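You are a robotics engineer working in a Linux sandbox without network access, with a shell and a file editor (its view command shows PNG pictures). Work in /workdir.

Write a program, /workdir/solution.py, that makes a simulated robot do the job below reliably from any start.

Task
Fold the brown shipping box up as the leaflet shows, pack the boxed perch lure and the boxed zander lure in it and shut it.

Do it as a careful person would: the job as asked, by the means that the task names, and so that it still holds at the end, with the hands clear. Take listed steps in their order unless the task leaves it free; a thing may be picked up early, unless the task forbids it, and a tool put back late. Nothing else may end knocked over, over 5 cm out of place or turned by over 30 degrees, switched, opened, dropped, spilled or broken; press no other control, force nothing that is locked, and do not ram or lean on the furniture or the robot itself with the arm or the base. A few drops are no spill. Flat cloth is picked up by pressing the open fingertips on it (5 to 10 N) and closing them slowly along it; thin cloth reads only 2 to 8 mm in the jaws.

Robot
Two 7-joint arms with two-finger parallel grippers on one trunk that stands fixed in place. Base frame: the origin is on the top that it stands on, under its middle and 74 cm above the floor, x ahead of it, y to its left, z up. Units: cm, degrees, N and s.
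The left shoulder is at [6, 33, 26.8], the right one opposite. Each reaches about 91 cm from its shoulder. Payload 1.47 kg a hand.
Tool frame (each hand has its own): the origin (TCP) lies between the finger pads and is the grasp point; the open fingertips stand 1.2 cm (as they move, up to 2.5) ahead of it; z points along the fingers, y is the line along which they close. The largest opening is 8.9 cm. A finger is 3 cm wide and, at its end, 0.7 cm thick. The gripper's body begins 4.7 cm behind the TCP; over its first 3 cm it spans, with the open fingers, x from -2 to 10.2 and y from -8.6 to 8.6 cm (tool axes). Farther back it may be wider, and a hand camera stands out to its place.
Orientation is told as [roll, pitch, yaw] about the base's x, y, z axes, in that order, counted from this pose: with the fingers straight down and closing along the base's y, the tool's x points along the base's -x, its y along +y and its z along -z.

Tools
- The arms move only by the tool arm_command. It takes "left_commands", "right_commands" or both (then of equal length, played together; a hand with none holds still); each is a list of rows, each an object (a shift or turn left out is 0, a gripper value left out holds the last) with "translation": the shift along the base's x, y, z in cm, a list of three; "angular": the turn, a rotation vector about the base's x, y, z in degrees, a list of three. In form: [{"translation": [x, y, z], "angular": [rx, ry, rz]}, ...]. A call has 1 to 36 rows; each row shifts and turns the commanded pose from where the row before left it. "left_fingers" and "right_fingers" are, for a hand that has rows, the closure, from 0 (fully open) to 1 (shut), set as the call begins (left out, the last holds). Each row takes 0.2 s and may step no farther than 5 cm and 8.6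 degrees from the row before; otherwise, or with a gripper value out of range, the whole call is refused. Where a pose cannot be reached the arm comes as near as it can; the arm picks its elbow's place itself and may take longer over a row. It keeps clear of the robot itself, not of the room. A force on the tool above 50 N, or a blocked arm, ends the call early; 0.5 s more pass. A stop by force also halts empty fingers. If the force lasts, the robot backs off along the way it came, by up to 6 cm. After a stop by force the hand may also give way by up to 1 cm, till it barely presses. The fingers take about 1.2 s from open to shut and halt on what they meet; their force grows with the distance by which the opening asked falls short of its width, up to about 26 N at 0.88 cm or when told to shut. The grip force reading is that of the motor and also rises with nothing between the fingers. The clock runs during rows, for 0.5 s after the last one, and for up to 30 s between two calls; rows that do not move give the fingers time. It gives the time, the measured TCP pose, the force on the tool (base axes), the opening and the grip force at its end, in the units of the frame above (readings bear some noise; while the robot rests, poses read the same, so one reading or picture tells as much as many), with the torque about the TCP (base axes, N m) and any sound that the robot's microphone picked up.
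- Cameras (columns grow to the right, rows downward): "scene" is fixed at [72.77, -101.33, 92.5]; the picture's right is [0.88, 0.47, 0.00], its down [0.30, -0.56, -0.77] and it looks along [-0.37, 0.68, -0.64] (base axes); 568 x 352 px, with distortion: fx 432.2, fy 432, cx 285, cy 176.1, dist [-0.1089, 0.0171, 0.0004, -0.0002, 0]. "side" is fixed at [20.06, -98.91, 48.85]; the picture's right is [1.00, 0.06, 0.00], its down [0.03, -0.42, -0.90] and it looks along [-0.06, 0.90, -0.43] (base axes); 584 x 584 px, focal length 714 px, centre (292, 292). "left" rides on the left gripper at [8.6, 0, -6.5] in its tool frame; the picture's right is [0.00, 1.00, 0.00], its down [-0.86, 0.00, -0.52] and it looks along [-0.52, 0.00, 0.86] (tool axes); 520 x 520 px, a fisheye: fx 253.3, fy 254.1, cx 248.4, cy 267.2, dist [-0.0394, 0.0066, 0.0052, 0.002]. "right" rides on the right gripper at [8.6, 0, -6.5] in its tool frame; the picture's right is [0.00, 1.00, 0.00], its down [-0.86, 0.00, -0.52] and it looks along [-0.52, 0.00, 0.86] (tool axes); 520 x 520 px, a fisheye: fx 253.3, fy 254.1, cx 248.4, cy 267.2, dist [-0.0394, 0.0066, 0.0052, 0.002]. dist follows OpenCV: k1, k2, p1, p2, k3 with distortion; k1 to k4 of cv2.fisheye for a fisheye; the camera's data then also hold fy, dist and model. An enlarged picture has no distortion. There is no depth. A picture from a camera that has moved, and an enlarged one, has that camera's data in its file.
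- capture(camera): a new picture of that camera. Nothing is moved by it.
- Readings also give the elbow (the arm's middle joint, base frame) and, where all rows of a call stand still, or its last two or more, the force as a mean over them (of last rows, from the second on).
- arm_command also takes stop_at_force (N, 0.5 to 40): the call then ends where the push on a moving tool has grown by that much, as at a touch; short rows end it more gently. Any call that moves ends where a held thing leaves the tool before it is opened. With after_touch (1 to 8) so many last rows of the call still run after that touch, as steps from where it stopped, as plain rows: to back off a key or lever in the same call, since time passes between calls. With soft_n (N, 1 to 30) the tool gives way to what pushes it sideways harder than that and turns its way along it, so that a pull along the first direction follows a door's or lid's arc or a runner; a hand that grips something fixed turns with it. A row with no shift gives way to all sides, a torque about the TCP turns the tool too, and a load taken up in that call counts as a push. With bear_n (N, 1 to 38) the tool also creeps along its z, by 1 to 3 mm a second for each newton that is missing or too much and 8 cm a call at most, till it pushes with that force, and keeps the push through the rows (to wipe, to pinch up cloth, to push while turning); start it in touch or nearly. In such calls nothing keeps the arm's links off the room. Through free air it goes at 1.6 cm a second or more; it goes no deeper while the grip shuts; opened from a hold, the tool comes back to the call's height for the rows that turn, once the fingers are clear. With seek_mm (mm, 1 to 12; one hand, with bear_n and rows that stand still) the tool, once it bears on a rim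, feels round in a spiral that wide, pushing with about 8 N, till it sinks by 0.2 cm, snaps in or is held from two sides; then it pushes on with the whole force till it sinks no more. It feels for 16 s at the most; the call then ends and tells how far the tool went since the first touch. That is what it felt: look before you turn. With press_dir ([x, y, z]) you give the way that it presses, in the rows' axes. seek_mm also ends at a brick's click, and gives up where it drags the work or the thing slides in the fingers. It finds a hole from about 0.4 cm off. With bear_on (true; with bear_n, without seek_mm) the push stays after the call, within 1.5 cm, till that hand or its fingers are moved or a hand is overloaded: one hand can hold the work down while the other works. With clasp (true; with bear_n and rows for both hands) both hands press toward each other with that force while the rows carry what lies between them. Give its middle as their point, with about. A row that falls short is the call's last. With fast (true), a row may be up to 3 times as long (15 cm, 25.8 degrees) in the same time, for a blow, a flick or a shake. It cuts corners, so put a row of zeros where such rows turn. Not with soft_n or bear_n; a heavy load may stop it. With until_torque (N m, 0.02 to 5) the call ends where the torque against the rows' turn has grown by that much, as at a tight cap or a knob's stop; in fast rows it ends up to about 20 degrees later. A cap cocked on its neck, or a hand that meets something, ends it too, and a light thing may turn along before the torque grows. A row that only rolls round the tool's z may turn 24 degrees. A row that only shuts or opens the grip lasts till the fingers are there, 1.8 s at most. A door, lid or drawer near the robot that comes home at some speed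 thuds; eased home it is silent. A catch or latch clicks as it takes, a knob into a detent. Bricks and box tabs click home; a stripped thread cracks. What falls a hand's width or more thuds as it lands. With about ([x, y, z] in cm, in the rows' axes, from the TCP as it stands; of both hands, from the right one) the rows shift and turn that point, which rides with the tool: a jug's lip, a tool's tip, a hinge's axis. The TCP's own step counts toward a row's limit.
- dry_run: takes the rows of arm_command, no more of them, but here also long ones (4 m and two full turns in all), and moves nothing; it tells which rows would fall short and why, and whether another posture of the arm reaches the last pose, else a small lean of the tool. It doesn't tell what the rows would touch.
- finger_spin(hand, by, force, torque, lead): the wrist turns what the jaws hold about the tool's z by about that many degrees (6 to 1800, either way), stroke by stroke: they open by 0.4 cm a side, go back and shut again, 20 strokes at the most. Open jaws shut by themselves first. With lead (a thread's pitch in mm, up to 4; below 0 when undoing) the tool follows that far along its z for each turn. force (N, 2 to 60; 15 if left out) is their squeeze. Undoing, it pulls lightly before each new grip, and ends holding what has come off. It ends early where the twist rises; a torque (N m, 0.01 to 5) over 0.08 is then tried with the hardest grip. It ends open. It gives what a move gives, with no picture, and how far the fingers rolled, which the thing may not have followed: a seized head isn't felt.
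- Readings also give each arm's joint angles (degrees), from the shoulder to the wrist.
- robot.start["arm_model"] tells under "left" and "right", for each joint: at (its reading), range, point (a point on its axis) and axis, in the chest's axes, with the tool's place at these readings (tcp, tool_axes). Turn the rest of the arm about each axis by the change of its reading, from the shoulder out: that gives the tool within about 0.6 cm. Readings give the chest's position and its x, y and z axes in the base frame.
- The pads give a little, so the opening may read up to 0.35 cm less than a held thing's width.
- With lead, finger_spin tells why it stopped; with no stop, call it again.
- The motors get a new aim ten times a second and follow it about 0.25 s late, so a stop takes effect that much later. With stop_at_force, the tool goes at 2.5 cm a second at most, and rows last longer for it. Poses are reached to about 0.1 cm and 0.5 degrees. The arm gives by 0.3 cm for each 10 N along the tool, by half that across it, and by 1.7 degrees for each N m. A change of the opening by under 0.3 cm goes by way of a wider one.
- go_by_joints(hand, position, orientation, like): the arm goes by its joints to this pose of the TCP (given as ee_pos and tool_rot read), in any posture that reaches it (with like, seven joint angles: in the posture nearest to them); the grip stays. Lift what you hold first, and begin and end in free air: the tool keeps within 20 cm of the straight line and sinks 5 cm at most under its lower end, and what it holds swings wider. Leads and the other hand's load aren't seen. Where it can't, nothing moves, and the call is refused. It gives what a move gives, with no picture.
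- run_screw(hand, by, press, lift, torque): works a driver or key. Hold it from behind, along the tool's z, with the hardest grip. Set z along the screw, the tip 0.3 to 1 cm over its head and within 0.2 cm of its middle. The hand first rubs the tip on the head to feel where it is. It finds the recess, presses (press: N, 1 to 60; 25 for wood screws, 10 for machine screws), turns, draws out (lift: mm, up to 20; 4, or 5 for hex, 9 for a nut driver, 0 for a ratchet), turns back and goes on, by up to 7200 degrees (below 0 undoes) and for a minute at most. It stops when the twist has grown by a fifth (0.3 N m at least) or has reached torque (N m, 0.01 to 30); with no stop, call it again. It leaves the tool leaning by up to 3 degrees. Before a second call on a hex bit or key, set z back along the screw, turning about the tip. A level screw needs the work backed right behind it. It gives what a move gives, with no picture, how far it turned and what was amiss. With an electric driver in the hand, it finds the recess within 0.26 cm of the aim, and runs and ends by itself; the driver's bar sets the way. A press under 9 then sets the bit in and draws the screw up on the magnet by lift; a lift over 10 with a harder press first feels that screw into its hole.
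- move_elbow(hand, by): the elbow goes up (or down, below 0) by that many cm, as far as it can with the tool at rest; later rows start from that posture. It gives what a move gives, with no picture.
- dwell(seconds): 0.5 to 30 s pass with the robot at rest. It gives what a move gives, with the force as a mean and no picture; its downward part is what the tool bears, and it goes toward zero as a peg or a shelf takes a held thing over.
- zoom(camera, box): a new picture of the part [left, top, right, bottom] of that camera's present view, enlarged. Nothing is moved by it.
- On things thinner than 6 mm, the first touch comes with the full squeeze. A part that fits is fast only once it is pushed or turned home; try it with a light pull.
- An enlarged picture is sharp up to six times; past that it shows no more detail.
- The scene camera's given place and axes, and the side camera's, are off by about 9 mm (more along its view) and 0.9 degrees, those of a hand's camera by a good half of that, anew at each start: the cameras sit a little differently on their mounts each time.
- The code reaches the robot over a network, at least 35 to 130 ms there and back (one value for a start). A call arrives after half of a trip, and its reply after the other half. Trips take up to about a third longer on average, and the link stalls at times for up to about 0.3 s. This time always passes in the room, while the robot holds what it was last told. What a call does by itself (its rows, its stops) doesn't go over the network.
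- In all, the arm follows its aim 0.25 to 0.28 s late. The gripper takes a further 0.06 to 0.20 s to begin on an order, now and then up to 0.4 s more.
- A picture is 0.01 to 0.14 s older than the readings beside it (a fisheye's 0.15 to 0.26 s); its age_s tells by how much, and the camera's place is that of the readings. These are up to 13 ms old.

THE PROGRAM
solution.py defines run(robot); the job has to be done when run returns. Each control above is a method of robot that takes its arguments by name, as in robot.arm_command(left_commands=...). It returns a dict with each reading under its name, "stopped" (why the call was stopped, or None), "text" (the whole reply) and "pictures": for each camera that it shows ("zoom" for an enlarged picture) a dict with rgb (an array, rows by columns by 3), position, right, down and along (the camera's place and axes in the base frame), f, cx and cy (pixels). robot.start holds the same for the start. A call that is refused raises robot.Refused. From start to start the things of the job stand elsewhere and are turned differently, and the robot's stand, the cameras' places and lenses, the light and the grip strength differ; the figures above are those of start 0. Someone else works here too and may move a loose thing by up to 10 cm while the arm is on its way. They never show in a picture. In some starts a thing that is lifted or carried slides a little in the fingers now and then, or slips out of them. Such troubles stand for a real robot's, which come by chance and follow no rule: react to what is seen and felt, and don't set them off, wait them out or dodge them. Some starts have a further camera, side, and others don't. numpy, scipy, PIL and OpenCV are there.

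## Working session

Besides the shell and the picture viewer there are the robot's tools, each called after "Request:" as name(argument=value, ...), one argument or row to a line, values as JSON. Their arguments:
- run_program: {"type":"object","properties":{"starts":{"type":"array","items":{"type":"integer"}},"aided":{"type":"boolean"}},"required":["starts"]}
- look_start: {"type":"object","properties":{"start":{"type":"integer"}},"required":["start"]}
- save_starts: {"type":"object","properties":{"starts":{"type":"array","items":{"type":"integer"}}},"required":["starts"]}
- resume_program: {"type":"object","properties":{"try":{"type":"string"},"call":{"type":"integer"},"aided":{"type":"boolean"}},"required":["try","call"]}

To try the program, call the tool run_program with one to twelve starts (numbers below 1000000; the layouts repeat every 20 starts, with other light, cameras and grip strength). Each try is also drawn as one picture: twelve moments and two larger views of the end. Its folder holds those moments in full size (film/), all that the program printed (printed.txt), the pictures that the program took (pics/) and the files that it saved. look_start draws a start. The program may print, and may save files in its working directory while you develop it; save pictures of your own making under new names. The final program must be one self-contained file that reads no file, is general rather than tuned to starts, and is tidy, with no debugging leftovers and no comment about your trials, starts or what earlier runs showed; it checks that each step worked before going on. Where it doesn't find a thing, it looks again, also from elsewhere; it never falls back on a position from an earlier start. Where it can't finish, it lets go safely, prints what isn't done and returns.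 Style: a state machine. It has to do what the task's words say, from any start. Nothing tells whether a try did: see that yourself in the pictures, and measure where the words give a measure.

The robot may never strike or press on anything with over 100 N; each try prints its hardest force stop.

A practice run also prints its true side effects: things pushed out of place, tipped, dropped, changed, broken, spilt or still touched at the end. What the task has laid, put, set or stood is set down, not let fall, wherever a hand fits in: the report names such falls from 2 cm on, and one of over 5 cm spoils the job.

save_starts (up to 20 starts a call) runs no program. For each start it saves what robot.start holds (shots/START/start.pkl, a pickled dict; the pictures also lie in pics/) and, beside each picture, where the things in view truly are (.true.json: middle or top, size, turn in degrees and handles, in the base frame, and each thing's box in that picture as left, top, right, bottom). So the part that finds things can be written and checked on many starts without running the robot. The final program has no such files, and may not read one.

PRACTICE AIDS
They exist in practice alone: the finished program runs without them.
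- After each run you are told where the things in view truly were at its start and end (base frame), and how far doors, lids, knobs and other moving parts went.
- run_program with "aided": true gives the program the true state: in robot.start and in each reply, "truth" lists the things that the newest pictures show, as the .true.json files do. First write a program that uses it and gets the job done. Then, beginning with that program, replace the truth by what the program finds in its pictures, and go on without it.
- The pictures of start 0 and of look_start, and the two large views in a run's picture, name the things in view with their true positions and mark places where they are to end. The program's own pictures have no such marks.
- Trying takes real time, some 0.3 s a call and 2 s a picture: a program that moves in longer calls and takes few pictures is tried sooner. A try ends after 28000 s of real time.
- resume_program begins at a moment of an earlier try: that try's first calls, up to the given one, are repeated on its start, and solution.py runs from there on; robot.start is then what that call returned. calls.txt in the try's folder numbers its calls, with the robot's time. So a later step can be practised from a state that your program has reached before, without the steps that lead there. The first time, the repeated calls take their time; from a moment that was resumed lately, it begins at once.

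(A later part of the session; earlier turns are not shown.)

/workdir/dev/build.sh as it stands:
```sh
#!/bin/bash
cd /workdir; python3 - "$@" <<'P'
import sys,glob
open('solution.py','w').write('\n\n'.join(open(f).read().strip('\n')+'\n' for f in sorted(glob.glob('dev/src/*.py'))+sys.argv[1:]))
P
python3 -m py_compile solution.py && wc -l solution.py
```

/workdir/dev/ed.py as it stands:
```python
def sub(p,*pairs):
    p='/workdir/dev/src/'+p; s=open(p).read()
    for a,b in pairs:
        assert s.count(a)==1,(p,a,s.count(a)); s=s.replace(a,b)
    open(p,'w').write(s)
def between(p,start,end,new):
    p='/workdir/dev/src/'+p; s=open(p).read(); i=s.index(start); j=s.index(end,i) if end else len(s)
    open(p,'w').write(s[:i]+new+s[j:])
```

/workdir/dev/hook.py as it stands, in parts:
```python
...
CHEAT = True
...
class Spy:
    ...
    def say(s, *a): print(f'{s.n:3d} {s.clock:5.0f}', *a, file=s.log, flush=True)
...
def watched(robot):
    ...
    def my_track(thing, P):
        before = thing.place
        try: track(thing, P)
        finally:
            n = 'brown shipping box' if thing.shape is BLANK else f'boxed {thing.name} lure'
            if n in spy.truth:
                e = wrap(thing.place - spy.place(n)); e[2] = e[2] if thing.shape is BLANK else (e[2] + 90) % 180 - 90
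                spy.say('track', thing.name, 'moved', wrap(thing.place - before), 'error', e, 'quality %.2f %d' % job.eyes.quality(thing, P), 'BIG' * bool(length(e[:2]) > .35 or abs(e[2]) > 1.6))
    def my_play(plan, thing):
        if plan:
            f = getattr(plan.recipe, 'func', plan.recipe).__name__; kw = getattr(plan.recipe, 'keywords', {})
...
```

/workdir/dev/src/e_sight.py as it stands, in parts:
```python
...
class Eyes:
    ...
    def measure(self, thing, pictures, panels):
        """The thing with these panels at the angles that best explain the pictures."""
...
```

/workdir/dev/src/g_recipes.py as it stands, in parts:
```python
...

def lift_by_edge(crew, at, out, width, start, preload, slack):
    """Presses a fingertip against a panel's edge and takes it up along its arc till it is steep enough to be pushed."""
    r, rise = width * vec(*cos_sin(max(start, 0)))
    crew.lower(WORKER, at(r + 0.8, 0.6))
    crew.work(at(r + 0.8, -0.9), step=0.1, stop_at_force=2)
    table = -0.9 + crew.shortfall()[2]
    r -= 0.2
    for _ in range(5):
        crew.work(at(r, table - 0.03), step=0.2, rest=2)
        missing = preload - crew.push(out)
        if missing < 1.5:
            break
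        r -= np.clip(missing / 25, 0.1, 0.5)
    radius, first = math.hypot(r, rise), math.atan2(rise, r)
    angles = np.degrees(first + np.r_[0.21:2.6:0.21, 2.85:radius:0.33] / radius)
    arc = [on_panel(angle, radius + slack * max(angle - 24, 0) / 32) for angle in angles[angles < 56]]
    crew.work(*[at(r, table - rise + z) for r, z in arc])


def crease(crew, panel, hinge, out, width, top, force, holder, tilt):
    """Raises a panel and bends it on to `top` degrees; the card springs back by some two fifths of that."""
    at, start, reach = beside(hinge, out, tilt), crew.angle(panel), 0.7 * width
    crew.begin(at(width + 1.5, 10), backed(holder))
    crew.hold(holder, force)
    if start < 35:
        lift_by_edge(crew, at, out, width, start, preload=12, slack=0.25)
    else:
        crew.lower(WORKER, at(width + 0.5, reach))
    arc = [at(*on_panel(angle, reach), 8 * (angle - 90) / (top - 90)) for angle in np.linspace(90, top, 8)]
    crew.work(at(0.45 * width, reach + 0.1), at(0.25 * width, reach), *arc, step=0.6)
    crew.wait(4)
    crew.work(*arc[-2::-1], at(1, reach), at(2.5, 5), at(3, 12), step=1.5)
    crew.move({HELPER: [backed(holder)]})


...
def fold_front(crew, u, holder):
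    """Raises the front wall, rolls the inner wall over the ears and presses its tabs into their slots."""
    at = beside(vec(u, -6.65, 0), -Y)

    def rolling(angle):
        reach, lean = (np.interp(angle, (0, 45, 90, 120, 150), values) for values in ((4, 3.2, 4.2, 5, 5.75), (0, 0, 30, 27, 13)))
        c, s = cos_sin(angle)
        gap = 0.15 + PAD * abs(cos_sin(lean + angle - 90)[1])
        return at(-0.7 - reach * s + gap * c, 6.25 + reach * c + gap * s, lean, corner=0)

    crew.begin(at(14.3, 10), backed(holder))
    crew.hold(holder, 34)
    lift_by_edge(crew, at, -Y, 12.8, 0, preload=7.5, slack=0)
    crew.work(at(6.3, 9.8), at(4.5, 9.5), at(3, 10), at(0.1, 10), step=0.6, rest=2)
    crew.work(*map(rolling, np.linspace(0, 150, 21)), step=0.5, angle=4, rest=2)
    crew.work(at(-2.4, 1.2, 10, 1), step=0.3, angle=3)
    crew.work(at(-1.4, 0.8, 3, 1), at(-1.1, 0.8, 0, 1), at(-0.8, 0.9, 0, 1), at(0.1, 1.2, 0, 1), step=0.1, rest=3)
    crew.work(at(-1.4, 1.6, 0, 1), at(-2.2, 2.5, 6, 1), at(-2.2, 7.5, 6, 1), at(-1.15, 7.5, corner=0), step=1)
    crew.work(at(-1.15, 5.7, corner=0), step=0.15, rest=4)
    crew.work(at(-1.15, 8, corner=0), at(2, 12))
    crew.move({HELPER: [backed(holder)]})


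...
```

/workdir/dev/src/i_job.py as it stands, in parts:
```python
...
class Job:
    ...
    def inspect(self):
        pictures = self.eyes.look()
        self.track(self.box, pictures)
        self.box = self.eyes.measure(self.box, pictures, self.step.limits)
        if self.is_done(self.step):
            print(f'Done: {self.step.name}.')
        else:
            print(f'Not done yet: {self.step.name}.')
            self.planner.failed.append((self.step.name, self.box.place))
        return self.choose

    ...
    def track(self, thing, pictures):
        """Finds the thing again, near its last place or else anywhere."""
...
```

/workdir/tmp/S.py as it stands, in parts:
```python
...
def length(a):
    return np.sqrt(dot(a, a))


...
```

Request:
resume_program(
  try="047_start15",
  call=50,
  aided=true,
)

```text
start 15: the program ran to its end; ended at 130 s after 22 calls; force stops 0; side effects: lure box is still touched; picture: runs/048_start15/film.png
truly, at the start (base frame, cm): brown shipping box middle [33.1, 11.2, 0.2], turned 95.0 degrees; boxed perch lure middle [35.6, 51.5, 1.9], turned 107.0 degrees; brown shipping box inside top [33.0, 11.2, 0.3], turned 95.0 degrees; boxed zander lure middle [27.4, 48.9, 1.9], turned 107.0 degrees; brown shipping box left front ear middle [43.4, -0.4, 0.2], turned to -0.0 degrees (shut 90.0, open 0.0); order board middle [28.2, 49.1, 0.6], turned 107.0 degrees; brown shipping box wall top middle [46.2, 12.3, 0.2], turned to -0.0 degrees (shut 90.0, open 0.0); brown shipping box front wall middle [42.8, 12.0, 0.2], turned to -0.0 degrees (shut 90.0, open 0.0); brown shipping box inner wall middle [49.5, 12.6, 0.2], turned to -0.0 degrees (shut 90.0, open 0.0); brown shipping box left side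 middle [34.2, -1.2, 0.2], turned to -0.0 degrees (shut 90.0, open 0.0); brown shipping box right front ear middle [41.3, 24.4, 0.2], turned to -0.0 degrees (shut 90.0, open 0.0); boxed roach lure middle [19.2, 46.3, 1.9], turned 107.0 degrees; brown shipping box right side middle [32.1, 23.6, 0.2], turned to -0.0 degrees (shut 90.0, open 0.0); brown shipping box left back ear middle [25.0, -2.0, 0.2], turned to 0.0 degrees (shut 90.0, open 0.0); brown shipping box back wall middle [23.4, 10.3, 0.2], turned to -0.0 degrees (shut 90.0, open 0.0); brown shipping box right back ear middle [22.8, 22.8, 0.2], turned to 0.0 degrees (shut 90.0, open 0.0)
truly, at the end (base frame, cm): brown shipping box middle [33.5, 11.4, 0.2], turned 95.0 degrees; boxed perch lure middle [35.6, 51.5, 1.9], turned 107.0 degrees; brown shipping box inside top [33.3, 11.3, 0.3], turned 95.0 degrees; boxed zander lure middle [27.4, 48.9, 1.9], turned 107.0 degrees; brown shipping box left side middle [34.3, 1.8, 3.2], turned to 85.7 degrees (shut 90.0, open 0.0); brown shipping box right side middle [32.4, 23.6, 1.1], turned to 17.0 degrees (shut 90.0, open 0.0); brown shipping box left back ear middle [25.3, 0.1, 3.1], turned to -18.2 degrees (shut 90.0, open 0.0); brown shipping box left front ear middle [43.5, 1.6, 3.1], turned to -18.2 degrees (shut 90.0, open 0.0); brown shipping box right back ear middle [23.2, 22.8, 1.0], turned to 0.1 degrees (shut 90.0, open 0.0); brown shipping box back wall middle [23.8, 10.5, 0.2], turned to 0.1 degrees (shut 90.0, open 0.0); brown shipping box right front ear middle [41.7, 24.4, 1.1], turned to 0.0 degrees (shut 90.0, open 0.0); brown shipping box front wall middle [43.2, 12.2, 0.2], turned to 0.0 degrees (shut 90.0, open 0.0); brown shipping box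 wall top middle [46.6, 12.5, 0.2], turned to -0.0 degrees (shut 90.0, open 0.0); brown shipping box inner wall middle [49.9, 12.8, 0.2], turned to -0.0 degrees (shut 90.0, open 0.0); brown shipping box lid middle [14.6, 9.7, 0.2], turned to -0.1 degrees (shut 90.0, open 0.0); brown shipping box left lid wing middle [15.3, -1.4, 0.2], turned to 0.0 degrees (shut 90.0, open 0.0)
truly, parts that move: brown shipping box left front ear turns from 90 (shut) to 0 (open) degrees: -0 at the start, -40.8 to -0 on the way, -18.2 at the end; brown shipping box wall top turns from 90 (shut) to 0 (open) degrees: -0 at the start, -0 to -0 on the way, -0 at the end; brown shipping box front wall turns from 90 (shut) to 0 (open) degrees: -0 at the start, -0 to -0 on the way, 0 at the end; brown shipping box inner wall turns from 90 (shut) to 0 (open) degrees: -0 at the start, -0 to -0 on the way, -0 at the end; brown shipping box left side turns from 90 (shut) to 0 (open) degrees: -0 at the start, -0 to 150.2 on the way, 85.7 at the end; brown shipping box right front ear turns from 90 (shut) to 0 (open) degrees: -0 at the start, -0 to -0 on the way, 0 at the end; brown shipping box right side turns from 90 (shut) to 0 (open) degrees: -0 at the start, -0 to 42.6 on the way, 17 at the end; brown shipping box left back ear turns from 90 (shut) to 0 (open) degrees: 0 at the start, -40.7 to 0 on the way, -18.2 at the end
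4.0 [5.8 0.4] [11.4 -1.4  0.1] [6.09, 0.03, 0.25] 2.6 [33.4, 11.4, 95.0]
8.0 [5.7 0.8] [11.1  0.1 -0.6] [6.07, 0.04, 0.71] 6.6 [33.4, 11.4, 95.0]
13.0 [5.7 1.2] [10.9 -0.8 -1.1] [5.98, 0.03, 1.17] 11.1 [33.4, 11.4, 95.0]
17.0 [5.6 1.7] [12.2 -0.5  0.3] [5.85, 0.02, 1.56] 14.6 [33.5, 11.4, 95.0]
21.0 [5.4 2.1] [9.1 0.8 0.6] [5.74, 0.01, 2.03] 19.3 [33.5, 11.4, 95.0]
25.0 [5.3 2.5] [11.4 -0.1  1.2] [5.62, -0.01, 2.38] 22.9 [33.5, 11.3, 95.0]
32.0 [5.  3.1] [ 8.4 -0.6  2.4] [5.24, -0.02, 3.11] 30.6 [33.5, 11.3, 95.0]
38.0 [4.7 3.7] [6.9 0.1 1.4] [4.85, -0.02, 3.74] 37.4 [33.5, 11.3, 95.0]
45.0 [4.3 4.2] [ 4.6 -1.   1. ] [4.39, 0.02, 4.34] 42.6 [33.5, 11.3, 95.0]
51.0 [3.9 4.7] [-0.4 -0.2 -0.6] [3.65, 0.05, 4.72] 17.0 [33.5, 11.3, 95.0]
0 [3.6 5. ] [0.2 0.7 0. ] [3.4, 0.05, 5.01] 17.0 [33.5, 11.4, 95.0]
```

```bash
cd /workdir/dev; python3 - <<'E'
from ed import *
sub('g_recipes.py',
 ("def lift_by_edge(crew, at, out, width, start, preload, slack):","def lift_by_edge(crew, at, out, width, start, preload, tighten):"),
 ("radius + slack * max(angle - 24, 0) / 32)","radius - tighten * angle / 56)"),
 ("preload=12, slack=0.25","preload=12, tighten=0.3"),
 ("preload=7.5, slack=0","preload=7.5, tighten=0.15"))
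sub('i_job.py',
 ("""        self.track(self.box, pictures)
        self.box = self.eyes.measure(self.box, pictures, self.step.limits)
""","""        self.box = self.eyes.measure(self.box, pictures, self.step.limits)
        self.track(self.box, pictures)
"""))
sub('../hook.py',
 ("""        try: track(thing, P)
        finally:
""","""        try: track(thing, P)
        except Setback as lost:
            spy.say('LOST', lost)
            if not CHEAT: raise
        finally:
"""),
 ("""'BIG' * bool(length(e[:2]) > .35 or abs(e[2]) > 1.6))
""","""'BIG' * bool(length(e[:2]) > .35 or abs(e[2]) > 1.6))
                if CHEAT and (length(e[:2]) > .6 or abs(e[2]) > 3): spy.say('CHEATED'); thing.place = thing.place - e
"""))
E
cd ..; dev/build.sh dev/hook.py
```

```text
1804 solution.py
```

Request:
run_program(
  starts=[15,0,10,5],
  aided=true,
)

```text
start 15: the program ran to its end; ended at 687 s after 271 calls; force stops 0; side effects: none; picture: runs/049_start15/film.png
truly, at the start (base frame, cm): brown shipping box middle [33.1, 11.2, 0.2], turned 95.0 degrees; boxed perch lure middle [35.6, 51.5, 1.9], turned 107.0 degrees; brown shipping box inside top [33.0, 11.2, 0.3], turned 95.0 degrees; boxed zander lure middle [27.4, 48.9, 1.9], turned 107.0 degrees; brown shipping box left front ear middle [43.4, -0.4, 0.2], turned to -0.0 degrees (shut 90.0, open 0.0); order board middle [28.2, 49.1, 0.6], turned 107.0 degrees; brown shipping box wall top middle [46.2, 12.3, 0.2], turned to -0.0 degrees (shut 90.0, open 0.0); brown shipping box front wall middle [42.8, 12.0, 0.2], turned to -0.0 degrees (shut 90.0, open 0.0); brown shipping box inner wall middle [49.5, 12.6, 0.2], turned to -0.0 degrees (shut 90.0, open 0.0); brown shipping box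 left side middle [34.2, -1.2, 0.2], turned to -0.0 degrees (shut 90.0, open 0.0); brown shipping box right front ear middle [41.3, 24.4, 0.2], turned to -0.0 degrees (shut 90.0, open 0.0); boxed roach lure middle [19.2, 46.3, 1.9], turned 107.0 degrees; brown shipping box right side middle [32.1, 23.6, 0.2], turned to -0.0 degrees (shut 90.0, open 0.0); brown shipping box left back ear middle [25.0, -2.0, 0.2], turned to 0.0 degrees (shut 90.0, open 0.0); brown shipping box back wall middle [23.4, 10.3, 0.2], turned to -0.0 degrees (shut 90.0, open 0.0); brown shipping box right back ear middle [22.8, 22.8, 0.2], turned to 0.0 degrees (shut 90.0, open 0.0)
truly, at the end (base frame, cm): brown shipping box middle [39.2, -15.4, 0.2], turned 5.0 degrees; boxed perch lure middle [35.6, 51.5, 1.9], turned 107.0 degrees; brown shipping box inside top [39.1, -15.2, 0.3], turned 5.0 degrees; boxed zander lure middle [27.4, 48.9, 1.9], turned 107.0 degrees; brown shipping box inner wall middle [40.0, -25.2, 7.3], turned to 49.7 degrees (shut 90.0, open 0.0); brown shipping box wall top middle [40.1, -26.7, 4.4], turned to 32.4 degrees (shut 90.0, open 0.0); brown shipping box left back ear middle [31.9, -9.4, 3.4], turned to 84.5 degrees (shut 90.0, open 0.0); brown shipping box front wall middle [39.9, -24.3, 2.1], turned to 40.4 degrees (shut 90.0, open 0.0); brown shipping box right front ear middle [46.2, -21.2, 3.3], turned to 87.1 degrees (shut 90.0, open 0.0); brown shipping box left front ear middle [33.0, -22.4, 3.4], turned to 87.1 degrees (shut 90.0, open 0.0); brown shipping box left side middle [29.5, -16.2, 3.2], turned to 85.2 degrees (shut 90.0, open 0.0); brown shipping box right back ear middle [45.1, -8.2, 3.3], turned to 85.0 degrees (shut 90.0, open 0.0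); brown shipping box back wall middle [38.3, -5.7, 0.2], turned to 0.0 degrees (shut 90.0, open 0.0); brown shipping box right side middle [48.6, -14.5, 3.2], turned to 88.8 degrees (shut 90.0, open 0.0); brown shipping box lid middle [37.5, 3.5, 0.2], turned to -0.0 degrees (shut 90.0, open 0.0); brown shipping box left lid wing middle [26.4, 2.9, 0.2], turned to 0.2 degrees (shut 90.0, open 0.0)
truly, parts that move: brown shipping box left front ear turns from 90 (shut) to 0 (open) degrees: -0 at the start, -29.8 to 151.9 on the way, 87.1 at the end; brown shipping box wall top turns from 90 (shut) to 0 (open) degrees: -0 at the start, -0 to 71.5 on the way, 32.4 at the end; brown shipping box front wall turns from 90 (shut) to 0 (open) degrees: -0 at the start, -0 to 90.1 on the way, 40.4 at the end; brown shipping box inner wall turns from 90 (shut) to 0 (open) degrees: -0 at the start, -0 to 110.8 on the way, 49.7 at the end; brown shipping box left side turns from 90 (shut) to 0 (open) degrees: -0 at the start, -0 to 147.6 on the way, 85.2 at the end; brown shipping box right front ear turns from 90 (shut) to 0 (open) degrees: -0 at the start, -54.4 to 151.4 on the way, 87.1 at the end; brown shipping box right side turns from 90 (shut) to 0 (open) degrees: -0 at the start, -0 to 153.9 on the way, 88.8 at the end; brown shipping box left back ear turns from 90 (shut) to 0 (open) degrees: 0 at the start, -29.7 to 149.2 on the way, 84.5 at the end
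11 PLAY crease raise the left side [2] right .. at [33.  11.2 94.8] score 6.6 cpu 10
    measure ls 85/85 | [33.3 11.3 94. ] lbe=-13 lfe=-13 ls=85
Done: raise the left side.
35 PLAY crease raise the right side [0] left !. at [33.1 11.4 94.3] score 5.5 cpu 13
    measure rs 86/88 | [33.5 11.4 94. ] lbe=-13 lfe=-13 ls=85 rbe=-26 rfe=-26 rs=88
Done: raise the right side.
59 PLAY fold_ear fold the left front ear in [0] right .! at [33.2 11.3 94.3] score 6.6 cpu 19
    measure lfe 86/88 | [33.5 11.4 94. ] lbe=-13 lfe=88 ls=85 rbe=-26 rfe=-26 rs=88
Done: fold the left front ear in.
79 PLAY fold_ear fold the right front ear in [0] left .. at [33.3 11.4 94.2] score 4.6 cpu 24
    measure rfe 86/87 | [33.8 11.5 94. ] lbe=-13 lfe=88 ls=85 rbe=-26 rfe=87 rs=88
Done: fold the right front ear in.
100 PLAY fold_ear fold the left back ear in [2] right .. at [33.5 11.5 94.2] score 3.8 cpu 28
    measure lbe 90/86 | [33.9 11.5 94. ] lbe=86 lfe=88 ls=86 rbe=-26 rfe=83 rs=88
Done: fold the left back ear in.
122 PLAY slide_box   right .. at [33.9 11.5 94.2] score 7.4 cpu 71
137 PLAY fold_ear fold the right back ear in [0] left .. at [ 38.8  -6.2 365.3] score 6.6 cpu 73
    measure rbe 86/85 | [39. -6.  5.] lbe=86 lfe=88 ls=85 rbe=85 rfe=83 rs=89
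Done: fold the right back ear in.
158 PLAY fold_front fold the front wall [0] right .. at [ 38.9  -5.9 365.1] score 6.9 cpu 78
    measure fw 40/40 iw -2/52 | [39.2 -6.3  4. ] fw=40 iw=52 lbe=86 lfe=87 ls=86 rbe=85 rfe=87 rs=88 wt=34
Not done yet: fold the front wall.
186 PLAY fold_front fold the front wall [0] right .. at [ 39.3  -6.3 364.6] score 8.5 cpu 86
    measure fw 40/40 iw -5/50 | [39.4 -6.4  4. ] fw=40 iw=50 lbe=86 lfe=87 ls=86 rbe=85 rfe=87 rs=88 wt=33
Not done yet: fold the front wall.
217 PLAY slide_box   left .. at [ 39.5  -6.4 364.3] score 8.2 cpu 123
233 PLAY fold_front fold the front wall [0] right .. at [ 38.8 -15.2 365.6] score 7.6 cpu 125
    measure fw 39/40 iw -14/50 | [ 39.2 -15.4   5. ] fw=40 iw=50 lbe=84 lfe=87 ls=85 rbe=85 rfe=87 rs=89 wt=32
Not done yet: fold the front wall.
Cannot go on: dev limit.
Not done: fold the front wall; crease the right wing; crease the left wing; crease the flap; raise the back wall; pack the perch lure; pack the zander lure; shut the lid.

start 0: the program ran to its end; ended at 162 s after 80 calls; force stops 0; side effects: none; picture: runs/049_start0/film.png
truly, at the start (base frame, cm): brown shipping box middle [17.8, -16.6, 0.2], turned 180.0 degrees; boxed perch lure middle [24.7, 21.2, 1.9], turned 1.0 degrees; brown shipping box inside top [17.8, -16.7, 0.3], turned 180.0 degrees; boxed zander lure middle [24.5, 29.8, 1.9], turned 1.0 degrees; brown shipping box left front ear middle [30.3, -7.3, 0.2], turned to -0.0 degrees (shut 90.0, open 0.0); brown shipping box left side middle [30.2, -16.6, 0.2], turned to -0.0 degrees (shut 90.0, open 0.0); brown shipping box left back ear middle [30.2, -25.9, 0.2], turned to 0.0 degrees (shut 90.0, open 0.0); brown shipping box front wall middle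 [17.8, -6.8, 0.2], turned to -0.0 degrees (shut 90.0, open 0.0); brown shipping box wall top middle [17.8, -3.5, 0.2], turned to 0.0 degrees (shut 90.0, open 0.0); brown shipping box inner wall middle [17.8, -0.1, 0.2], turned to 0.0 degrees (shut 90.0, open 0.0); brown shipping box back wall middle [17.8, -26.3, 0.2], turned to -0.0 degrees (shut 90.0, open 0.0); boxed roach lure middle [24.4, 38.4, 1.9], turned 1.0 degrees; brown shipping box left lid wing middle [28.9, -35.8, 0.2], turned to 0.0 degrees (shut 90.0, open 0.0); order board middle [24.6, 29.0, 0.6], turned 1.0 degrees; brown shipping box right front ear middle [5.4, -7.3, 0.2], turned to -0.0 degrees (shut 90.0, open 0.0); brown shipping box lid middle [17.7, -35.5, 0.2], turned to -0.0 degrees (shut 90.0, open 0.0)
truly, at the end (base frame, cm): brown shipping box middle [29.5, -11.8, 0.2], turned -120.0 degrees; boxed perch lure middle [24.7, 21.2, 1.9], turned 1.0 degrees; brown shipping box inside top [29.7, -11.9, 0.3], turned -120.0 degrees; boxed zander lure middle [24.5, 29.8, 1.9], turned 1.0 degrees; brown shipping box left side middle [34.4, -3.3, 3.2], turned to 83.5 degrees (shut 90.0, open 0.0); brown shipping box left back ear middle [42.6, -7.5, 3.1], turned to -9.0 degrees (shut 90.0, open 0.0); brown shipping box left front ear middle [26.6, 1.7, 3.1], turned to -9.0 degrees (shut 90.0, open 0.0); brown shipping box back wall middle [37.9, -16.6, 0.2], turned to -0.0 degrees (shut 90.0, open 0.0); brown shipping box front wall middle [21.1, -6.9, 0.2], turned to -0.0 degrees (shut 90.0, open 0.0); brown shipping box wall top middle [18.1, -5.2, 0.2], turned to -0.0 degrees (shut 90.0, open 0.0); brown shipping box left lid wing middle [51.8, -11.7, 0.1], turned to -0.0 degrees (shut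 90.0, open 0.0); brown shipping box inner wall middle [15.3, -3.6, 0.2], turned to -0.0 degrees (shut 90.0, open 0.0); brown shipping box lid middle [45.9, -21.2, 0.1], turned to -0.1 degrees (shut 90.0, open 0.0); brown shipping box right side middle [23.3, -22.6, 0.2], turned to 0.2 degrees (shut 90.0, open 0.0); brown shipping box right back ear middle [31.3, -27.2, 0.2], turned to 0.4 degrees (shut 90.0, open 0.0); brown shipping box right front ear middle [15.3, -17.9, 0.2], turned to 0.1 degrees (shut 90.0, open 0.0)
truly, parts that move: brown shipping box left front ear turns from 90 (shut) to 0 (open) degrees: -0 at the start, -23.9 to -0 on the way, -9 at the end; brown shipping box left side turns from 90 (shut) to 0 (open) degrees: -0 at the start, -0 to 145.2 on the way, 83.5 at the end; brown shipping box left back ear turns from 90 (shut) to 0 (open) degrees: 0 at the start, -23.9 to 0 on the way, -9 at the end; brown shipping box front wall turns from 90 (shut) to 0 (open) degrees: -0 at the start, -0 to -0 on the way, -0 at the end; brown shipping box wall top turns from 90 (shut) to 0 (open) degrees: 0 at the start, 0 to 0 on the way, -0 at the end; brown shipping box inner wall turns from 90 (shut) to 0 (open) degrees: 0 at the start, 0 to 0 on the way, -0 at the end; brown shipping box back wall turns from 90 (shut) to 0 (open) degrees: -0 at the start, -0 to 0.3 on the way, -0 at the end; brown shipping box left lid wing turns from 90 (shut) to 0 (open) degrees: 0 at the start, 0 to 0 on the way, -0 at the end
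12 PLAY crease raise the left side [0] left .! at [ 17.7 -16.7 180.1] score 1.9 cpu 11
    measure ls 87/83 | [ 17.5 -16.5 180. ] lbe=-9 lfe=-9 ls=83
Done: raise the left side.
39 PLAY slide_box   left .. at [ 17.5 -16.8 180.1] score 7.3 cpu 28
58 PLAY crease raise the right side [5] right !. at [ 29.5 -11.9 240.5] score 4.9 cpu 31
Setback: go_by_joints was refused: it found no way there; nothing moved.
    measure rs 1/0 | [  29.5  -11.8 -120. ] lbe=-9 lfe=-9 ls=84
Not done yet: raise the right side.
68 PLAY crease raise the right side [5] right !. at [ 29.5 -11.9 240.5] score 5.6 cpu 34
Setback: go_by_joints was refused: it found no way there; nothing moved.
    measure rs 1/0 | [  29.5  -11.8 -120. ] lbe=-9 lfe=-9 ls=84
Not done yet: raise the right side.
Cannot go on: dev limit.
Not done: raise the right side; fold the right front ear in; fold the right back ear in; fold the left front ear in; fold the left back ear in; fold the front wall; crease the right wing; crease the left wing; crease the flap; raise the back wall; pack the perch lure; pack the zander lure; shut the lid.

start 10: the program ran to its end; ended at 67 s after 32 calls; force stops 0; side effects: none; picture: runs/049_start10/film.png
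truly, at the start (base frame, cm): brown shipping box middle [8.3, 15.3, 0.2], turned 92.0 degrees; boxed perch lure middle [17.6, 53.5, 1.9], turned 84.0 degrees; brown shipping box inside top [8.1, 15.3, 0.3], turned 92.0 degrees; boxed zander lure middle [9.0, 54.3, 1.9], turned 84.0 degrees; boxed roach lure middle [0.5, 55.2, 1.9], turned 84.0 degrees; order board middle [9.8, 54.3, 0.6], turned 84.0 degrees; brown shipping box inner wall middle [24.7, 15.8, 0.2], turned to -0.0 degrees (shut 90.0, open 0.0); brown shipping box left front ear middle [17.9, 3.1, 0.2], turned to -0.0 degrees (shut 90.0, open 0.0); brown shipping box wall top middle [21.4, 15.7, 0.2], turned to -0.0 degrees (shut 90.0, open 0.0); brown shipping box front wall middle [18.0, 15.6, 0.2], turned to -0.0 degrees (shut 90.0, open 0.0); brown shipping box left side middle [8.7, 2.8, 0.2], turned to -0.0 degrees (shut 90.0, open 0.0); brown shipping box right front ear middle [17.1, 28.0, 0.2], turned to -0.0 degrees (shut 90.0, open 0.0)
truly, at the end (base frame, cm): brown shipping box middle [8.3, 15.3, 0.2], turned 92.0 degrees; boxed perch lure middle [17.6, 53.5, 1.9], turned 84.0 degrees; brown shipping box inside top [8.1, 15.3, 0.3], turned 92.0 degrees; boxed zander lure middle [9.0, 54.3, 1.9], turned 84.0 degrees; brown shipping box left front ear middle [17.9, 3.1, 0.2], turned to -0.0 degrees (shut 90.0, open 0.0); brown shipping box inner wall middle [24.7, 15.8, 0.2], turned to -0.0 degrees (shut 90.0, open 0.0); brown shipping box wall top middle [21.4, 15.7, 0.2], turned to -0.0 degrees (shut 90.0, open 0.0); brown shipping box front wall middle [18.0, 15.6, 0.2], turned to -0.0 degrees (shut 90.0, open 0.0); brown shipping box left side middle [8.7, 2.8, 0.2], turned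 to -0.0 degrees (shut 90.0, open 0.0); brown shipping box right front ear middle [17.1, 28.0, 0.2], turned to -0.0 degrees (shut 90.0, open 0.0)
truly, parts that move: brown shipping box inner wall turns from 90 (shut) to 0 (open) degrees: -0 at the start, -0 to -0 on the way, -0 at the end; brown shipping box left front ear turns from 90 (shut) to 0 (open) degrees: -0 at the start, -0 to -0 on the way, -0 at the end; brown shipping box wall top turns from 90 (shut) to 0 (open) degrees: -0 at the start, -0 to -0 on the way, -0 at the end; brown shipping box front wall turns from 90 (shut) to 0 (open) degrees: -0 at the start, -0 to -0 on the way, -0 at the end; brown shipping box left side turns from 90 (shut) to 0 (open) degrees: -0 at the start, -0 to -0 on the way, -0 at the end; brown shipping box right front ear turns from 90 (shut) to 0 (open) degrees: -0 at the start, -0 to -0 on the way, -0 at the end; brown shipping box right side turns from 90 (shut) to 0 (open) degrees: -0 at the start, -0 to -0 on the way, -0 at the end; brown shipping box back wall turns from 90 (shut) to 0 (open) degrees: -0 at the start, -0 to -0 on the way, -0 at the end
10 PLAY drag_blank   left !. at [ 8.2 15.3 92. ] score 2.0 cpu 22
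Setback: go_by_joints was refused: it found no way there; nothing moved.
18 PLAY drag_blank   left !. at [ 8.2 15.3 92.1] score 2.9 cpu 29
Setback: go_by_joints was refused: it found no way there; nothing moved.
23 PLAY drag_blank   left !. at [ 8.2 15.3 92.1] score 2.9 cpu 36
Setback: go_by_joints was refused: it found no way there; nothing moved.
Cannot go on: dev limit.
Not done: raise the right side; raise the left side; fold the right front ear in; fold the right back ear in; fold the left front ear in; fold the left back ear in; fold the front wall; crease the right wing; crease the left wing; crease the flap; raise the back wall; pack the perch lure; pack the zander lure; shut the lid.

start 5: the program ran to its end; ended at 70 s after 38 calls; force stops 0; side effects: none; picture: runs/049_start5/film.png
truly, at the start (base frame, cm): brown shipping box middle [9.3, -15.2, 0.2], turned -4.0 degrees; boxed perch lure middle [10.5, -51.1, 1.9], turned -87.0 degrees; brown shipping box inside top [9.3, -15.0, 0.3], turned -4.0 degrees; boxed zander lure middle [19.1, -50.7, 1.9], turned -87.0 degrees; shipping box leaflet middle [52.6, -19.9, 13.3], turned -91.0 degrees; order board middle [18.3, -50.7, 0.6], turned -87.0 degrees; brown shipping box right back ear middle [22.3, -6.8, 0.2], turned to 0.0 degrees (shut 90.0, open 0.0); boxed roach lure middle [27.7, -50.2, 1.9], turned -87.0 degrees; brown shipping box right lid wing middle [21.7, 3.3, 0.2], turned to 0.0 degrees (shut 90.0, open 0.0); brown shipping box right side middle [21.7, -16.0, 0.2], turned to -0.0 degrees (shut 90.0, open 0.0); brown shipping box inner wall middle [8.2, -31.6, 0.2], turned to 0.0 degrees (shut 90.0, open 0.0); brown shipping box right front ear middle [21.1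, -25.3, 0.2], turned to -0.0 degrees (shut 90.0, open 0.0); brown shipping box wall top middle [8.4, -28.3, 0.2], turned to 0.0 degrees (shut 90.0, open 0.0)
truly, at the end (base frame, cm): brown shipping box middle [9.3, -15.2, 0.2], turned -4.0 degrees; boxed perch lure middle [10.5, -51.1, 1.9], turned -87.0 degrees; brown shipping box inside top [9.3, -15.0, 0.3], turned -4.0 degrees; boxed zander lure middle [19.1, -50.7, 1.9], turned -87.0 degrees; brown shipping box right side middle [21.7, -16.0, 0.2], turned to -0.0 degrees (shut 90.0, open 0.0); brown shipping box right front ear middle [21.1, -25.3, 0.2], turned to -0.0 degrees (shut 90.0, open 0.0); brown shipping box front wall middle [8.7, -24.9, 0.2], turned to -0.0 degrees (shut 90.0, open 0.0); brown shipping box right back ear middle [22.3, -6.8, 0.2], turned to 0.0 degrees (shut 90.0, open 0.0); brown shipping box wall top middle [8.4, -28.3, 0.2], turned to 0.0 degrees (shut 90.0, open 0.0); brown shipping box back wall middle [10.0, -5.5, 0.2], turned to -0.0 degrees (shut 90.0, open 0.0); brown shipping box inner wall middle [8.2, -31.6, 0.2], turned to 0.0 degrees (shut 90.0, open 0.0); brown shipping box left side middle [-3.1, -14.4, 0.2], turned to -0.0 degrees (shut 90.0, open 0.0); brown shipping box left front ear middle [-3.7, -23.6, 0.2], turned to -0.0 degrees (shut 90.0, open 0.0); brown shipping box right lid wing middle [21.7, 3.3, 0.2], turned to 0.0 degrees (shut 90.0, open 0.0); brown shipping box lid middle [10.6, 3.7, 0.2], turned to -0.0 degrees (shut 90.0, open 0.0); brown shipping box left back ear middle [-2.5, -5.1, 0.2], turned to 0.0 degrees (shut 90.0, open 0.0)
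truly, parts that move: brown shipping box right back ear turns from 90 (shut) to 0 (open) degrees: 0 at the start, 0 to 0 on the way, 0 at the end; brown shipping box right lid wing turns from 90 (shut) to 0 (open) degrees: 0 at the start, 0 to 0 on the way, 0 at the end; brown shipping box right side turns from 90 (shut) to 0 (open) degrees: -0 at the start, -0 to -0 on the way, -0 at the end; brown shipping box inner wall turns from 90 (shut) to 0 (open) degrees: 0 at the start, 0 to 0 on the way, 0 at the end; brown shipping box right front ear turns from 90 (shut) to 0 (open) degrees: -0 at the start, -0 to -0 on the way, -0 at the end; brown shipping box wall top turns from 90 (shut) to 0 (open) degrees: 0 at the start, 0 to 0 on the way, 0 at the end; brown shipping box lid flap turns from 90 (shut) to 0 (open) degrees: -0 at the start, -0 to -0 on the way, -0 at the end; brown shipping box lid turns from 90 (shut) to 0 (open) degrees: -0 at the start, -0 to -0 on the way, -0 at the end
11 PLAY drag_blank   left .. at [  9.2 -15.1 356.1] score 4.9 cpu 20
Setback: go_by_joints was refused: it found no way there; nothing moved.
20 PLAY drag_blank   left .. at [  9.3 -15.1 356.3] score 5.5 cpu 26
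Setback: go_by_joints was refused: it found no way there; nothing moved.
27 PLAY drag_blank   left .. at [  9.3 -15.1 356.2] score 5.5 cpu 32
Setback: go_by_joints was refused: it found no way there; nothing moved.
Cannot go on: dev limit.
Not done: raise the right side; raise the left side; fold the right front ear in; fold the right back ear in; fold the left front ear in; fold the left back ear in; fold the front wall; crease the right wing; crease the left wing; crease the flap; raise the back wall; pack the perch lure; pack the zander lure; shut the lid.
```

```bash
cd /workdir/runs; sed -n '/PLAY fold_front/,/Not done yet/p' 049_start15/log.txt | head -34 | cut -c1-170; for s in 0 10 5; do echo == $s; grep -B3 -m1 REFUSED 049_start$s/log.txt | cut -c1-220; done; grep -h "track" 049_start*/log.txt | cut -c1-100 | awk '{print $NF=="BIG"?$0:""}' | grep .
```

```text
158   389 PLAY fold_front fold the front wall [0] right .. at [ 38.9  -5.9 365.1] score 6.9 cpu 78
159   399 go_  r* tip[  1.  -22.5  10. ] F[0.8 0.5 0.3] o0.0 q[-38 -16  45 148  16  45  80] dq0 
160   401 go_  l* tip[-3.1  5.7 11.9] F[-0.3 -0.4  0. ] o0.0 q[ 148   36 -101  140   56   46  104] dq2 
161   402 dwe  
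163   402 look23 [39. -6.  5.] lbe=86 lfe=88 ls=85 rbe=85 rfe=83 rs=89
163   402 track box moved [ 0.1 -0.1  0.1] error [-0.1  0.   0.2] quality 0.63 161 
164   404 arm  l* tip[-3.1  5.7 11.8] F[-0.1  0.3 -0.2] o0.0 r* tip[  1.1 -22.5  10. ] F[ 0.   0.4 -0.7] o0.0 
165   409 arm stop_at_force=6  l* tip[-1.6  3.3  1. ] F[-0.3  0.   0.4] o0.0 
166   411 arm bear_n=34  l* tip[-1.5  3.3  0.5] F[-10.2   6.2  34.5] o0.0 
167   412 dwe  l* tip[-1.5  3.3  0.5] F[-8.8  6.6 34.8] o0.0 
168   412 look24 [39.2 -6.1  5. ] lbe=86 lfe=88 ls=85 rbe=85 rfe=83 rs=89
168   412 track box moved [ 0.1 -0.1 -0.2] error [-0.1  0.   0. ] quality 0.89 56 
169   417 arm stop_at_force=6  l tip[-1.4  3.2  0.5] F[-8.1  5.8 34.6] o0.0 r* tip[  1.2 -22.1   0.7] F[1.1 0.5 1.7] o0.0 
170   419 arm stop_at_force=2  l tip[-1.4  3.2  0.6] F[-7.3  4.9 33.4] o0.0 r* tip[  1.1 -22.    0. ] F[ 0.4  0.2 -0.1] o0.0  right joints allow a turn about the tool's z
171   421 arm  l tip[-1.4  3.2  0.6] F[-7.8  5.3 33.1] o0.0 r* tip[  1.1 -21.1  -0. ] F[-1.  -2.5  2.3] o0.0 
172   423 arm  l tip[-1.4  3.2  0.6] F[-8.3  5.2 34. ] o0.0 r* tip[  1.1 -21.1  -0. ] F[-1.6 -6.5  2.1] o0.0 
173   430 arm  l tip[-1.3  3.2  0.5] F[-6.7  5.1 33.6] o0.0 r* tip[  1.2 -16.7   9.3] F[ 0.7 -3.3  0.6] o0.0 
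174   432 arm  l tip[-1.3  3.2  0.5] F[-7.9  4.6 34.5] o0.0 r* tip[  1.1 -15.4  10.3] F[-0.1 -2.1  0.8] o0.0 
175   436 arm  l tip[-1.3  3.2  0.5] F[-5.9  3.7 33.5] o0.0 r* tip[ 1.2 -8.4 10. ] F[-0.6 -0.4  2.1] o0.0 
176   444 arm  l tip[-1.3  3.2  0.6] F[-5.3  4.3 32.5] o0.0 r* tip[ 1.2 -0.8  4.4] F[0.6 1.3 3.3] o0.0 
177   446 arm  l tip[-1.3  3.2  0.6] F[-4.6  4.5 32.6] o0.0 r* tip[ 1.1 -1.8  2.2] F[-1.8  1.5  1.2] o0.0 
178   448 arm  l tip[-1.3  3.2  0.6] F[-4.9  3.8 32.4] o0.0 r* tip[ 1.2 -2.7  1.5] F[-1.3  2.1  1.4] o0.0 
179   454 arm  l tip[-1.2  3.   0.5] F[-4.3  1.  32.4] o0.0 r* tip[ 1.2 -4.8  1.1] F[ 0.5  8.6 -4.5] o0.0 
180   457 arm  l tip[-1.2  3.   0.5] F[-3.3  1.  32.4] o0.0 r* tip[ 1.3 -5.7  7.5] F[ 0.2 -0.6  0.2] o0.0 
181   461 arm  l tip[-1.2  3.   0.5] F[-2.8  0.9 32.3] o0.0 r* tip[ 1.3 -5.6  5.7] F[-0.1  0.1  0.1] o0.0 
182   462 arm  l tip[-1.2  3.   0.5] F[-2.5  1.6 32.2] o0.0 r* tip[  1.3 -10.1  12.2] F[-0.4 -0.5  0.1] o0.0 
183   463 arm  l* tip[-3.2  5.6 10.4] F[0.9 0.5 0.4] o0.0 
184   464 dwe  
186   464 look25 [39.2 -6.3  4. ] fw=40 iw=52 lbe=86 lfe=87 ls=86 rbe=85 rfe=87 rs=88 wt=34
186   464 measure fw 40/40 iw -2/52
186   464 LOST the box was not found
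186   464 track box moved [0. 0. 0.] error [0.1 0.  0.6] quality 0.38 161 
186   464 Not done yet: fold the front wall.
186   464 PLAY fold_front fold the front wall [0] right .. at [ 39.3  -6.3 364.6] score 8.5 cpu 86
== 0
 58   141 PLAY crease raise the right side [5] right !. at [ 29.5 -11.9 240.5] score 4.9 cpu 31
 59   146 arm  l* tip[-9.5  0.6 14. ] F[-0.9 -0.3 -0.2] o0.0 r* tip[10.4 22.5 32.9] F[-0.3  0.2  0.3] o0.0 
 60   148 go_  r* tip[ 8.1 41.3 34.9] F[ 0.5 -0.1 -0.4] o0.0 q[-51 -23  43 134 -72  14 -19] dq2 
 61   148 go_by_joints REFUSED it found no way there; nothing moved
== 10
 11    40 arm  l* tip[ -1.1 -21.8  29. ] F[-0.7 -0.2  0. ] o0.0 
 12    42 go_  l* tip[  2.4 -40.6  29.9] F[0.2 0.3 0.2] o0.0 q[ 19 -26  11 138 -37  49 -81] dq0 
 13    44 go_  l* tip[-17.8 -28.   26.7] F[-0.2  0.1 -0.9] o0.0 q[ 21 -32  22 153 -93   2 -26] dq1 
 14    44 go_by_joints REFUSED it found no way there; nothing moved
== 5
 12    39 arm  l* tip[18.8 31.5 29. ] F[ 0.6 -1.2 -0.2] o0.0 
 13    42 go_  l* tip[ 2.4 14.9 11.6] F[-0.4 -0.2  0. ] o0.0 q[  48    3   20  128   14   73 -122] dq13 
 14    43 go_  l* tip[ 6.6 -2.1 12.2] F[-1.1  0.  -0.5] o0.0 q[  76   14    3  113   -1   53 -104] dq3 
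 15    43 go_by_joints REFUSED it found no way there; nothing moved
 90   202 track box moved [0.1 0.  0.1] error [-0.4 -0.3  0.3] quality 0.78 114 BIG
```

```bash
cd /workdir; cat dev/f3.py; for r in 026 027; do echo == $r; cut -c1-170 runs/${r}_start15/printed.txt | tail -32; done; diff <(tail -30 runs/026_start15/solution.py) /dev/null | tail -30
```

```text
def hold3(w,h,u,v,R,n=22,top=12):
    b=w.b; tip=A(0,0,2.42); p=w.P(u,v,0.3)-R@tip; up=-R[:,2]/-R[2,2]
    b.goto(h,p+top*up,R); b.move({h:[(p+0.8*up,R)]},fingers={h:1},hold=2)
    b.move({h:[b.cmd[h]]},hold=8,bear_n=n,bear_on=True,press_dir=[0,0,-1]); w.log('hold',h,tip)
def front3(b,w,snap=lambda t:None,u=4.5,push=6):
    h='left'; g='right'
    hold3(w,g,-1.5,3.2,rot(w.V,-8)@rot(w.U,-12)@frame_zx(-Z,w.V))
    O=-w.V; H=w.P(u,-6.65,0); L=12.75+(0.28 if 2<abs(u)<8.4 else 0)
    R=frame_zx(-Z,O); tip=A(0,0,2.42)-1.55*R.T@O
    at=lambda r,z:(H+O*r+Z*z-R@tip,R)
    cur=lambda:((b.cmd[h][0]+R@tip-H)@O,(b.cmd[h][0]+R@tip)[2])
    def st(t): w.log(t,h,tip); b.look(); b.state(); snap(t)
    b.goto(h,*at(L+1.5,10)); b.move({h:[at(L+0.8,0.6)]},fingers={h:1},hold=2)
    b.move({h:[at(L+0.8,-0.3)]},step=0.1,stop_at_force=2); w.log('down',h,tip)
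    b.move({h:[at(L-0.1,cur()[1]-0.03)]},step=0.2,hold=2); w.log('edge',h,tip)
    for i in range(4):
        f=b.force(h)@O
        if f>push: break
        b.by(h,-O*np.clip((push+2-f)/25,0.1,0.4),step=0.2,hold=2); w.log('edge',h,tip)
    r=cur()[0]; arc=lambda a,r:at(r*cs(a)[0],0.05+r*cs(a)[1])
    b.move({h:[arc(a,r) for a in np.r_[1:11:1.,11.5:23:1.5]]},hold=2); st('a22')
    b.move({h:[arc(a,r) for a in np.r_[24:57:2.]]},hold=2); st('a56')
    return at,st
def roll3(b,w,at,st,h='left'):
    b.move({h:[at(6.3,9.8),at(4.5,9.5),at(3,10),at(0.1,10)]},step=0.6,hold=2); st('up')
    arc=lambda a,r=4:at(-0.7-r*cs(a)[1]+0.15*cs(a)[0],6.25+r*cs(a)[0]+0.15*cs(a)[1])
    for a0,a1 in((0,45),(45,70),(70,90),(90,105),(105,120),(120,150),(150,170),(170,180),(180,185)):
        r=b.move({h:[arc(a) for a in np.linspace(a0,a1,5)[1:]]},step=0.5,hold=2,stop_at_force=20); st(f'r{a1}')
        if r['stopped']: break
    b.move({h:[at(-2.5,2.5),at(-2.5,9)]},step=1); b.note(b.r.dwell(seconds=2)); st('free')

def nudge(w,h,sg):
    b=w.b; O=sg*w.U; R=frame_zx(-Z,O); tip=A(0,0,2.42)-1.55*R.T@O
    at=lambda r,z:(w.P(sg*(9.4+r),0,z)-R@tip,R)
    b.goto(h,*at(2.5,10)); b.move({h:[at(2.5,4),at(-0.3,4)]},step=1,fingers={h:1},hold=6); w.log('nudge',h,tip); b.look(); b.state()
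    b.move({h:[at(2,4),at(2,12)]},step=1.5)
== 026
     box [34.4, 12.2, 0.1] 92.0 0 fw=89 iw=80 lbe=86 ls=90 rbe=-27 rs=90 wt=85
  [2] p-1.4 l [ 0.96 -5.02  0.99] F [-1.91 13.98 -0.1 ] o 0.01 | other F [-2.43 -3.82 32.7 ] 
     box [34.5, 12.2, 0.1] 92.0 0 fw=89 iw=92 lbe=86 ls=90 rbe=-27 rs=90 wt=78
  [4] p-1.1 l [ 0.96 -5.27  0.98] F [ 0.75 15.78  2.5 ] o 0.01 | other F [-2.37 -4.92 31.5 ] 
     box [34.5, 12.2, 0.1] 92.0 0 fw=89 iw=97 lbe=86 ls=90 rbe=-27 rs=90 wt=75
  [6] p-0.8 l [ 0.91 -5.69  1.06] F [-1.62 13.86  0.9 ] o 0.01 | other F [-1.99 -5.43 32.6 ] 
     box [34.6, 12.2, 0.1] 92.0 0 fw=90 iw=105 lbe=86 ls=90 rbe=-27 rs=90 wt=70
  [8] p-0.5 l [ 0.9  -6.05  1.13] F [-2.78 12.   -2.1 ] o 0.01 | other F [-2.29 -5.52 33.  ] 
     box [34.6, 12.2, 0.1] 92.0 0 fw=90 iw=109 lbe=86 ls=90 rbe=-27 rs=90 wt=69
  [10] p-0.2 l [ 0.89 -6.25  1.2 ] F [-1.16 15.55 -0.5 ] o 0.01 | other F [-1.89 -5.44 33.3 ] 
     box [34.7, 12.2, 0.1] 91.0 0 fw=90 iw=108 lbe=86 ls=90 rbe=-27 rs=90 wt=72
  [12] p0.1 l [ 0.86 -6.39  1.21] F [-1.38 17.86 -1.3 ] o 0.01 | other F [-1.44 -6.95 34.2 ] 
     box [34.8, 12.2, 0.1] 91.0 0 fw=90 iw=108 lbe=86 ls=90 rbe=-27 rs=90 wt=73
  [15] free l [ 0.89 -4.37 12.6 ] F [-0.01 -0.2  -1.4 ] o 0.01 | other F [-1.04 -6.87 33.8 ] 
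     box [34.8, 12.2, 0.1] 91.0 0 fw=90 iw=101 lbe=86 ls=90 rbe=-27 rs=90 wt=78
  [19] end l [  9.87 -16.39  20.07] F [ 0.79 -0.43  0.3 ] o 0.01 | other F [-0.  -0.1  0.2] 
     box [34.0, 11.6, 0.2] 91.0 0 fw=90 iw=101 lbe=86 ls=90 rbe=-27 rs=90 wt=78
== 027
  TEXT 8 heard: click, click
{'stopped': None, 'clock': 282.2, 'heard': 'click, click'}
  [8] z6.0 l [-0.01 -5.37  6.5 ] F [2.43 1.46 9.  ] o 0.0 | other F [0.2 0.2 0.5] 
     box [34.0, 11.6, 0.2] 91.0 0 fw=90 iw=99 lbe=86 ls=90 rbe=-27 rs=90 wt=80
{'stopped': None, 'clock': 283.7}
  [10] z5.7 l [-0.04 -5.6   6.43] F [ 3.94  2.53 15.7 ] o 0.0 | other F [ 0.61  0.49 -0.2 ] 
     box [34.0, 11.6, 0.4] 91.0 2 bw=-1 fw=90 iw=94 lbe=86 ls=90 rbe=-27 rs=90 wt=85
clock: 283.7
left_ee_pos: [39.58, 11.66, 8.85]
left_tool_rot: [0.1, 0.5, -179.0]
left_force: [-2.6, 3.9, 15.7]
left_mean force: [-1.97, 3.98, 15.65]
left_torque: [0.09, -0.04, 0.03]
left_opening: 0.0
left_gripper_force: 21.9
left_joint angles: [25.0, -0.2, 7.5, 143.1, -0.2, 36.6, 33.7]
left_elbow: [10.25, 30.3, 56.13]
right_ee_pos: [29.81, 9.02, 15.59]
right_tool_rot: [8.3, -11.8, 2.2]
right_force: [-0.5, 0.6, -0.2]
right_mean force: [0.05, -0.16, -0.09]
right_torque: [-0.04, 0.01, 0.01]
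right_opening: 0.02
right_gripper_force: 22.3
right_joint angles: [57.0, 0.1, 5.1, 133.8, -10.8, 33.4, -112.6]
right_elbow: [8.84, -28.56, 56.32]
left joints allow a turn about the tool's z of: [200.0, -140.0]
chest position: [-0.01, 0.02, 26.8]
chest axes: [[1.0, 0.0, 0.0002], [0.0, 1.0, 0.0001], [-0.0002, -0.0001, 1.0]]
  [12] up l [ 0.11 -5.38 12.02] F [ 0.59 -0.41  0.2 ] o 0.0 | other F [-0.2 -0.2 -0.1] 
     box [34.0, 11.6, 0.2] 91.0 0 fw=90 iw=94 lbe=86 ls=90 rbe=-27 rs=90 wt=85
  TEXT 16 1.85 times; it has an f, cx and cy of its own
<         return r
< def tip_ahead(o):
<     a=math.acos((o/2-0.9)/5.5)-math.atan2(4.2039,3.5465)
<     return 3.5465*math.sin(a)+4.2039*math.cos(a)-2.99
< def cs(a): return math.cos(math.radians(a)),math.sin(math.radians(a))
< OTHER={'left':'right','right':'left'}
< class Work:
<     def __init__(s,b): s.b=b; s.upd()
<     def upd(s,tag=''):
<         b=s.b; b.look(); b.state(tag); s.c,s.R=b.box(); s.U,s.V=s.R[:,0],s.R[:,1]
<     def P(s,u,v,z): return s.c+s.R@A(u,v,z)
<     def D(s,u,v,z): return s.R@A(u,v,z)
<     def log(s,tag,h,tip=A(0,0,0)):
<         b=s.b; p,R=b.pose(h); print(f'  [{b.n-1}]',tag,h[0],s.R.T@(p+R@tip-s.c),'F',s.R.T@b.force(h),'o',b.last[h+'_opening'],'| other F',s.R.T@b.force(OTHER[h]),'STOP' if b.last['stopped'] else '')
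<     def hold(s,h,u,v,R,n=18,top=13):
<         b=s.b; tip=A(0,0,2.42); p=s.P(u,v,0.3)-R@tip
<         b.goto(h,p+top*Z,R); b.move({h:[(p+0.6*Z,R)]},fingers={h:1})
<         b.move({h:[b.cmd[h]]},hold=8,bear_n=n,bear_on=True,press_dir=[0,0,-1]); s.log('hold',h,tip)
<     def rise(s,h,z=14):
<         b=s.b; b.sync(h); p,R=b.cmd[h]; b.to(h,A(p[0],p[1],z))
< def run(robot):
<     b=Bot(robot); w=Work(b); h='left'; g='right'
<     O=-w.V; H=w.P(1,-6.65,0); R=frame_zx(-Z,O); tip=A(0,0,2.42)+1.55*R.T@O
<     at=lambda r,z:(H+O*r+Z*z-R@tip,R)
<     def st(t): w.log(t,h,tip); b.look(); b.state()
<     for r,z in((-1.4,.8),(-1.1,.8),(-0.8,.9),(-0.5,1),(-0.2,1.1),(0.1,1.2)):
<         q=b.move({h:[at(r,z)]},step=0.2,hold=2); st(f'p{r}')
<         if q['stopped']: break
<     b.move({h:[at(-3,2.5),at(-3,12)]},step=1); b.note(b.r.dwell(seconds=2)); st('free')
<     w.rise(g,18); b.to(h,w.P(10,-14,22)); b.note(b.r.dwell(seconds=5)); st('end')
```

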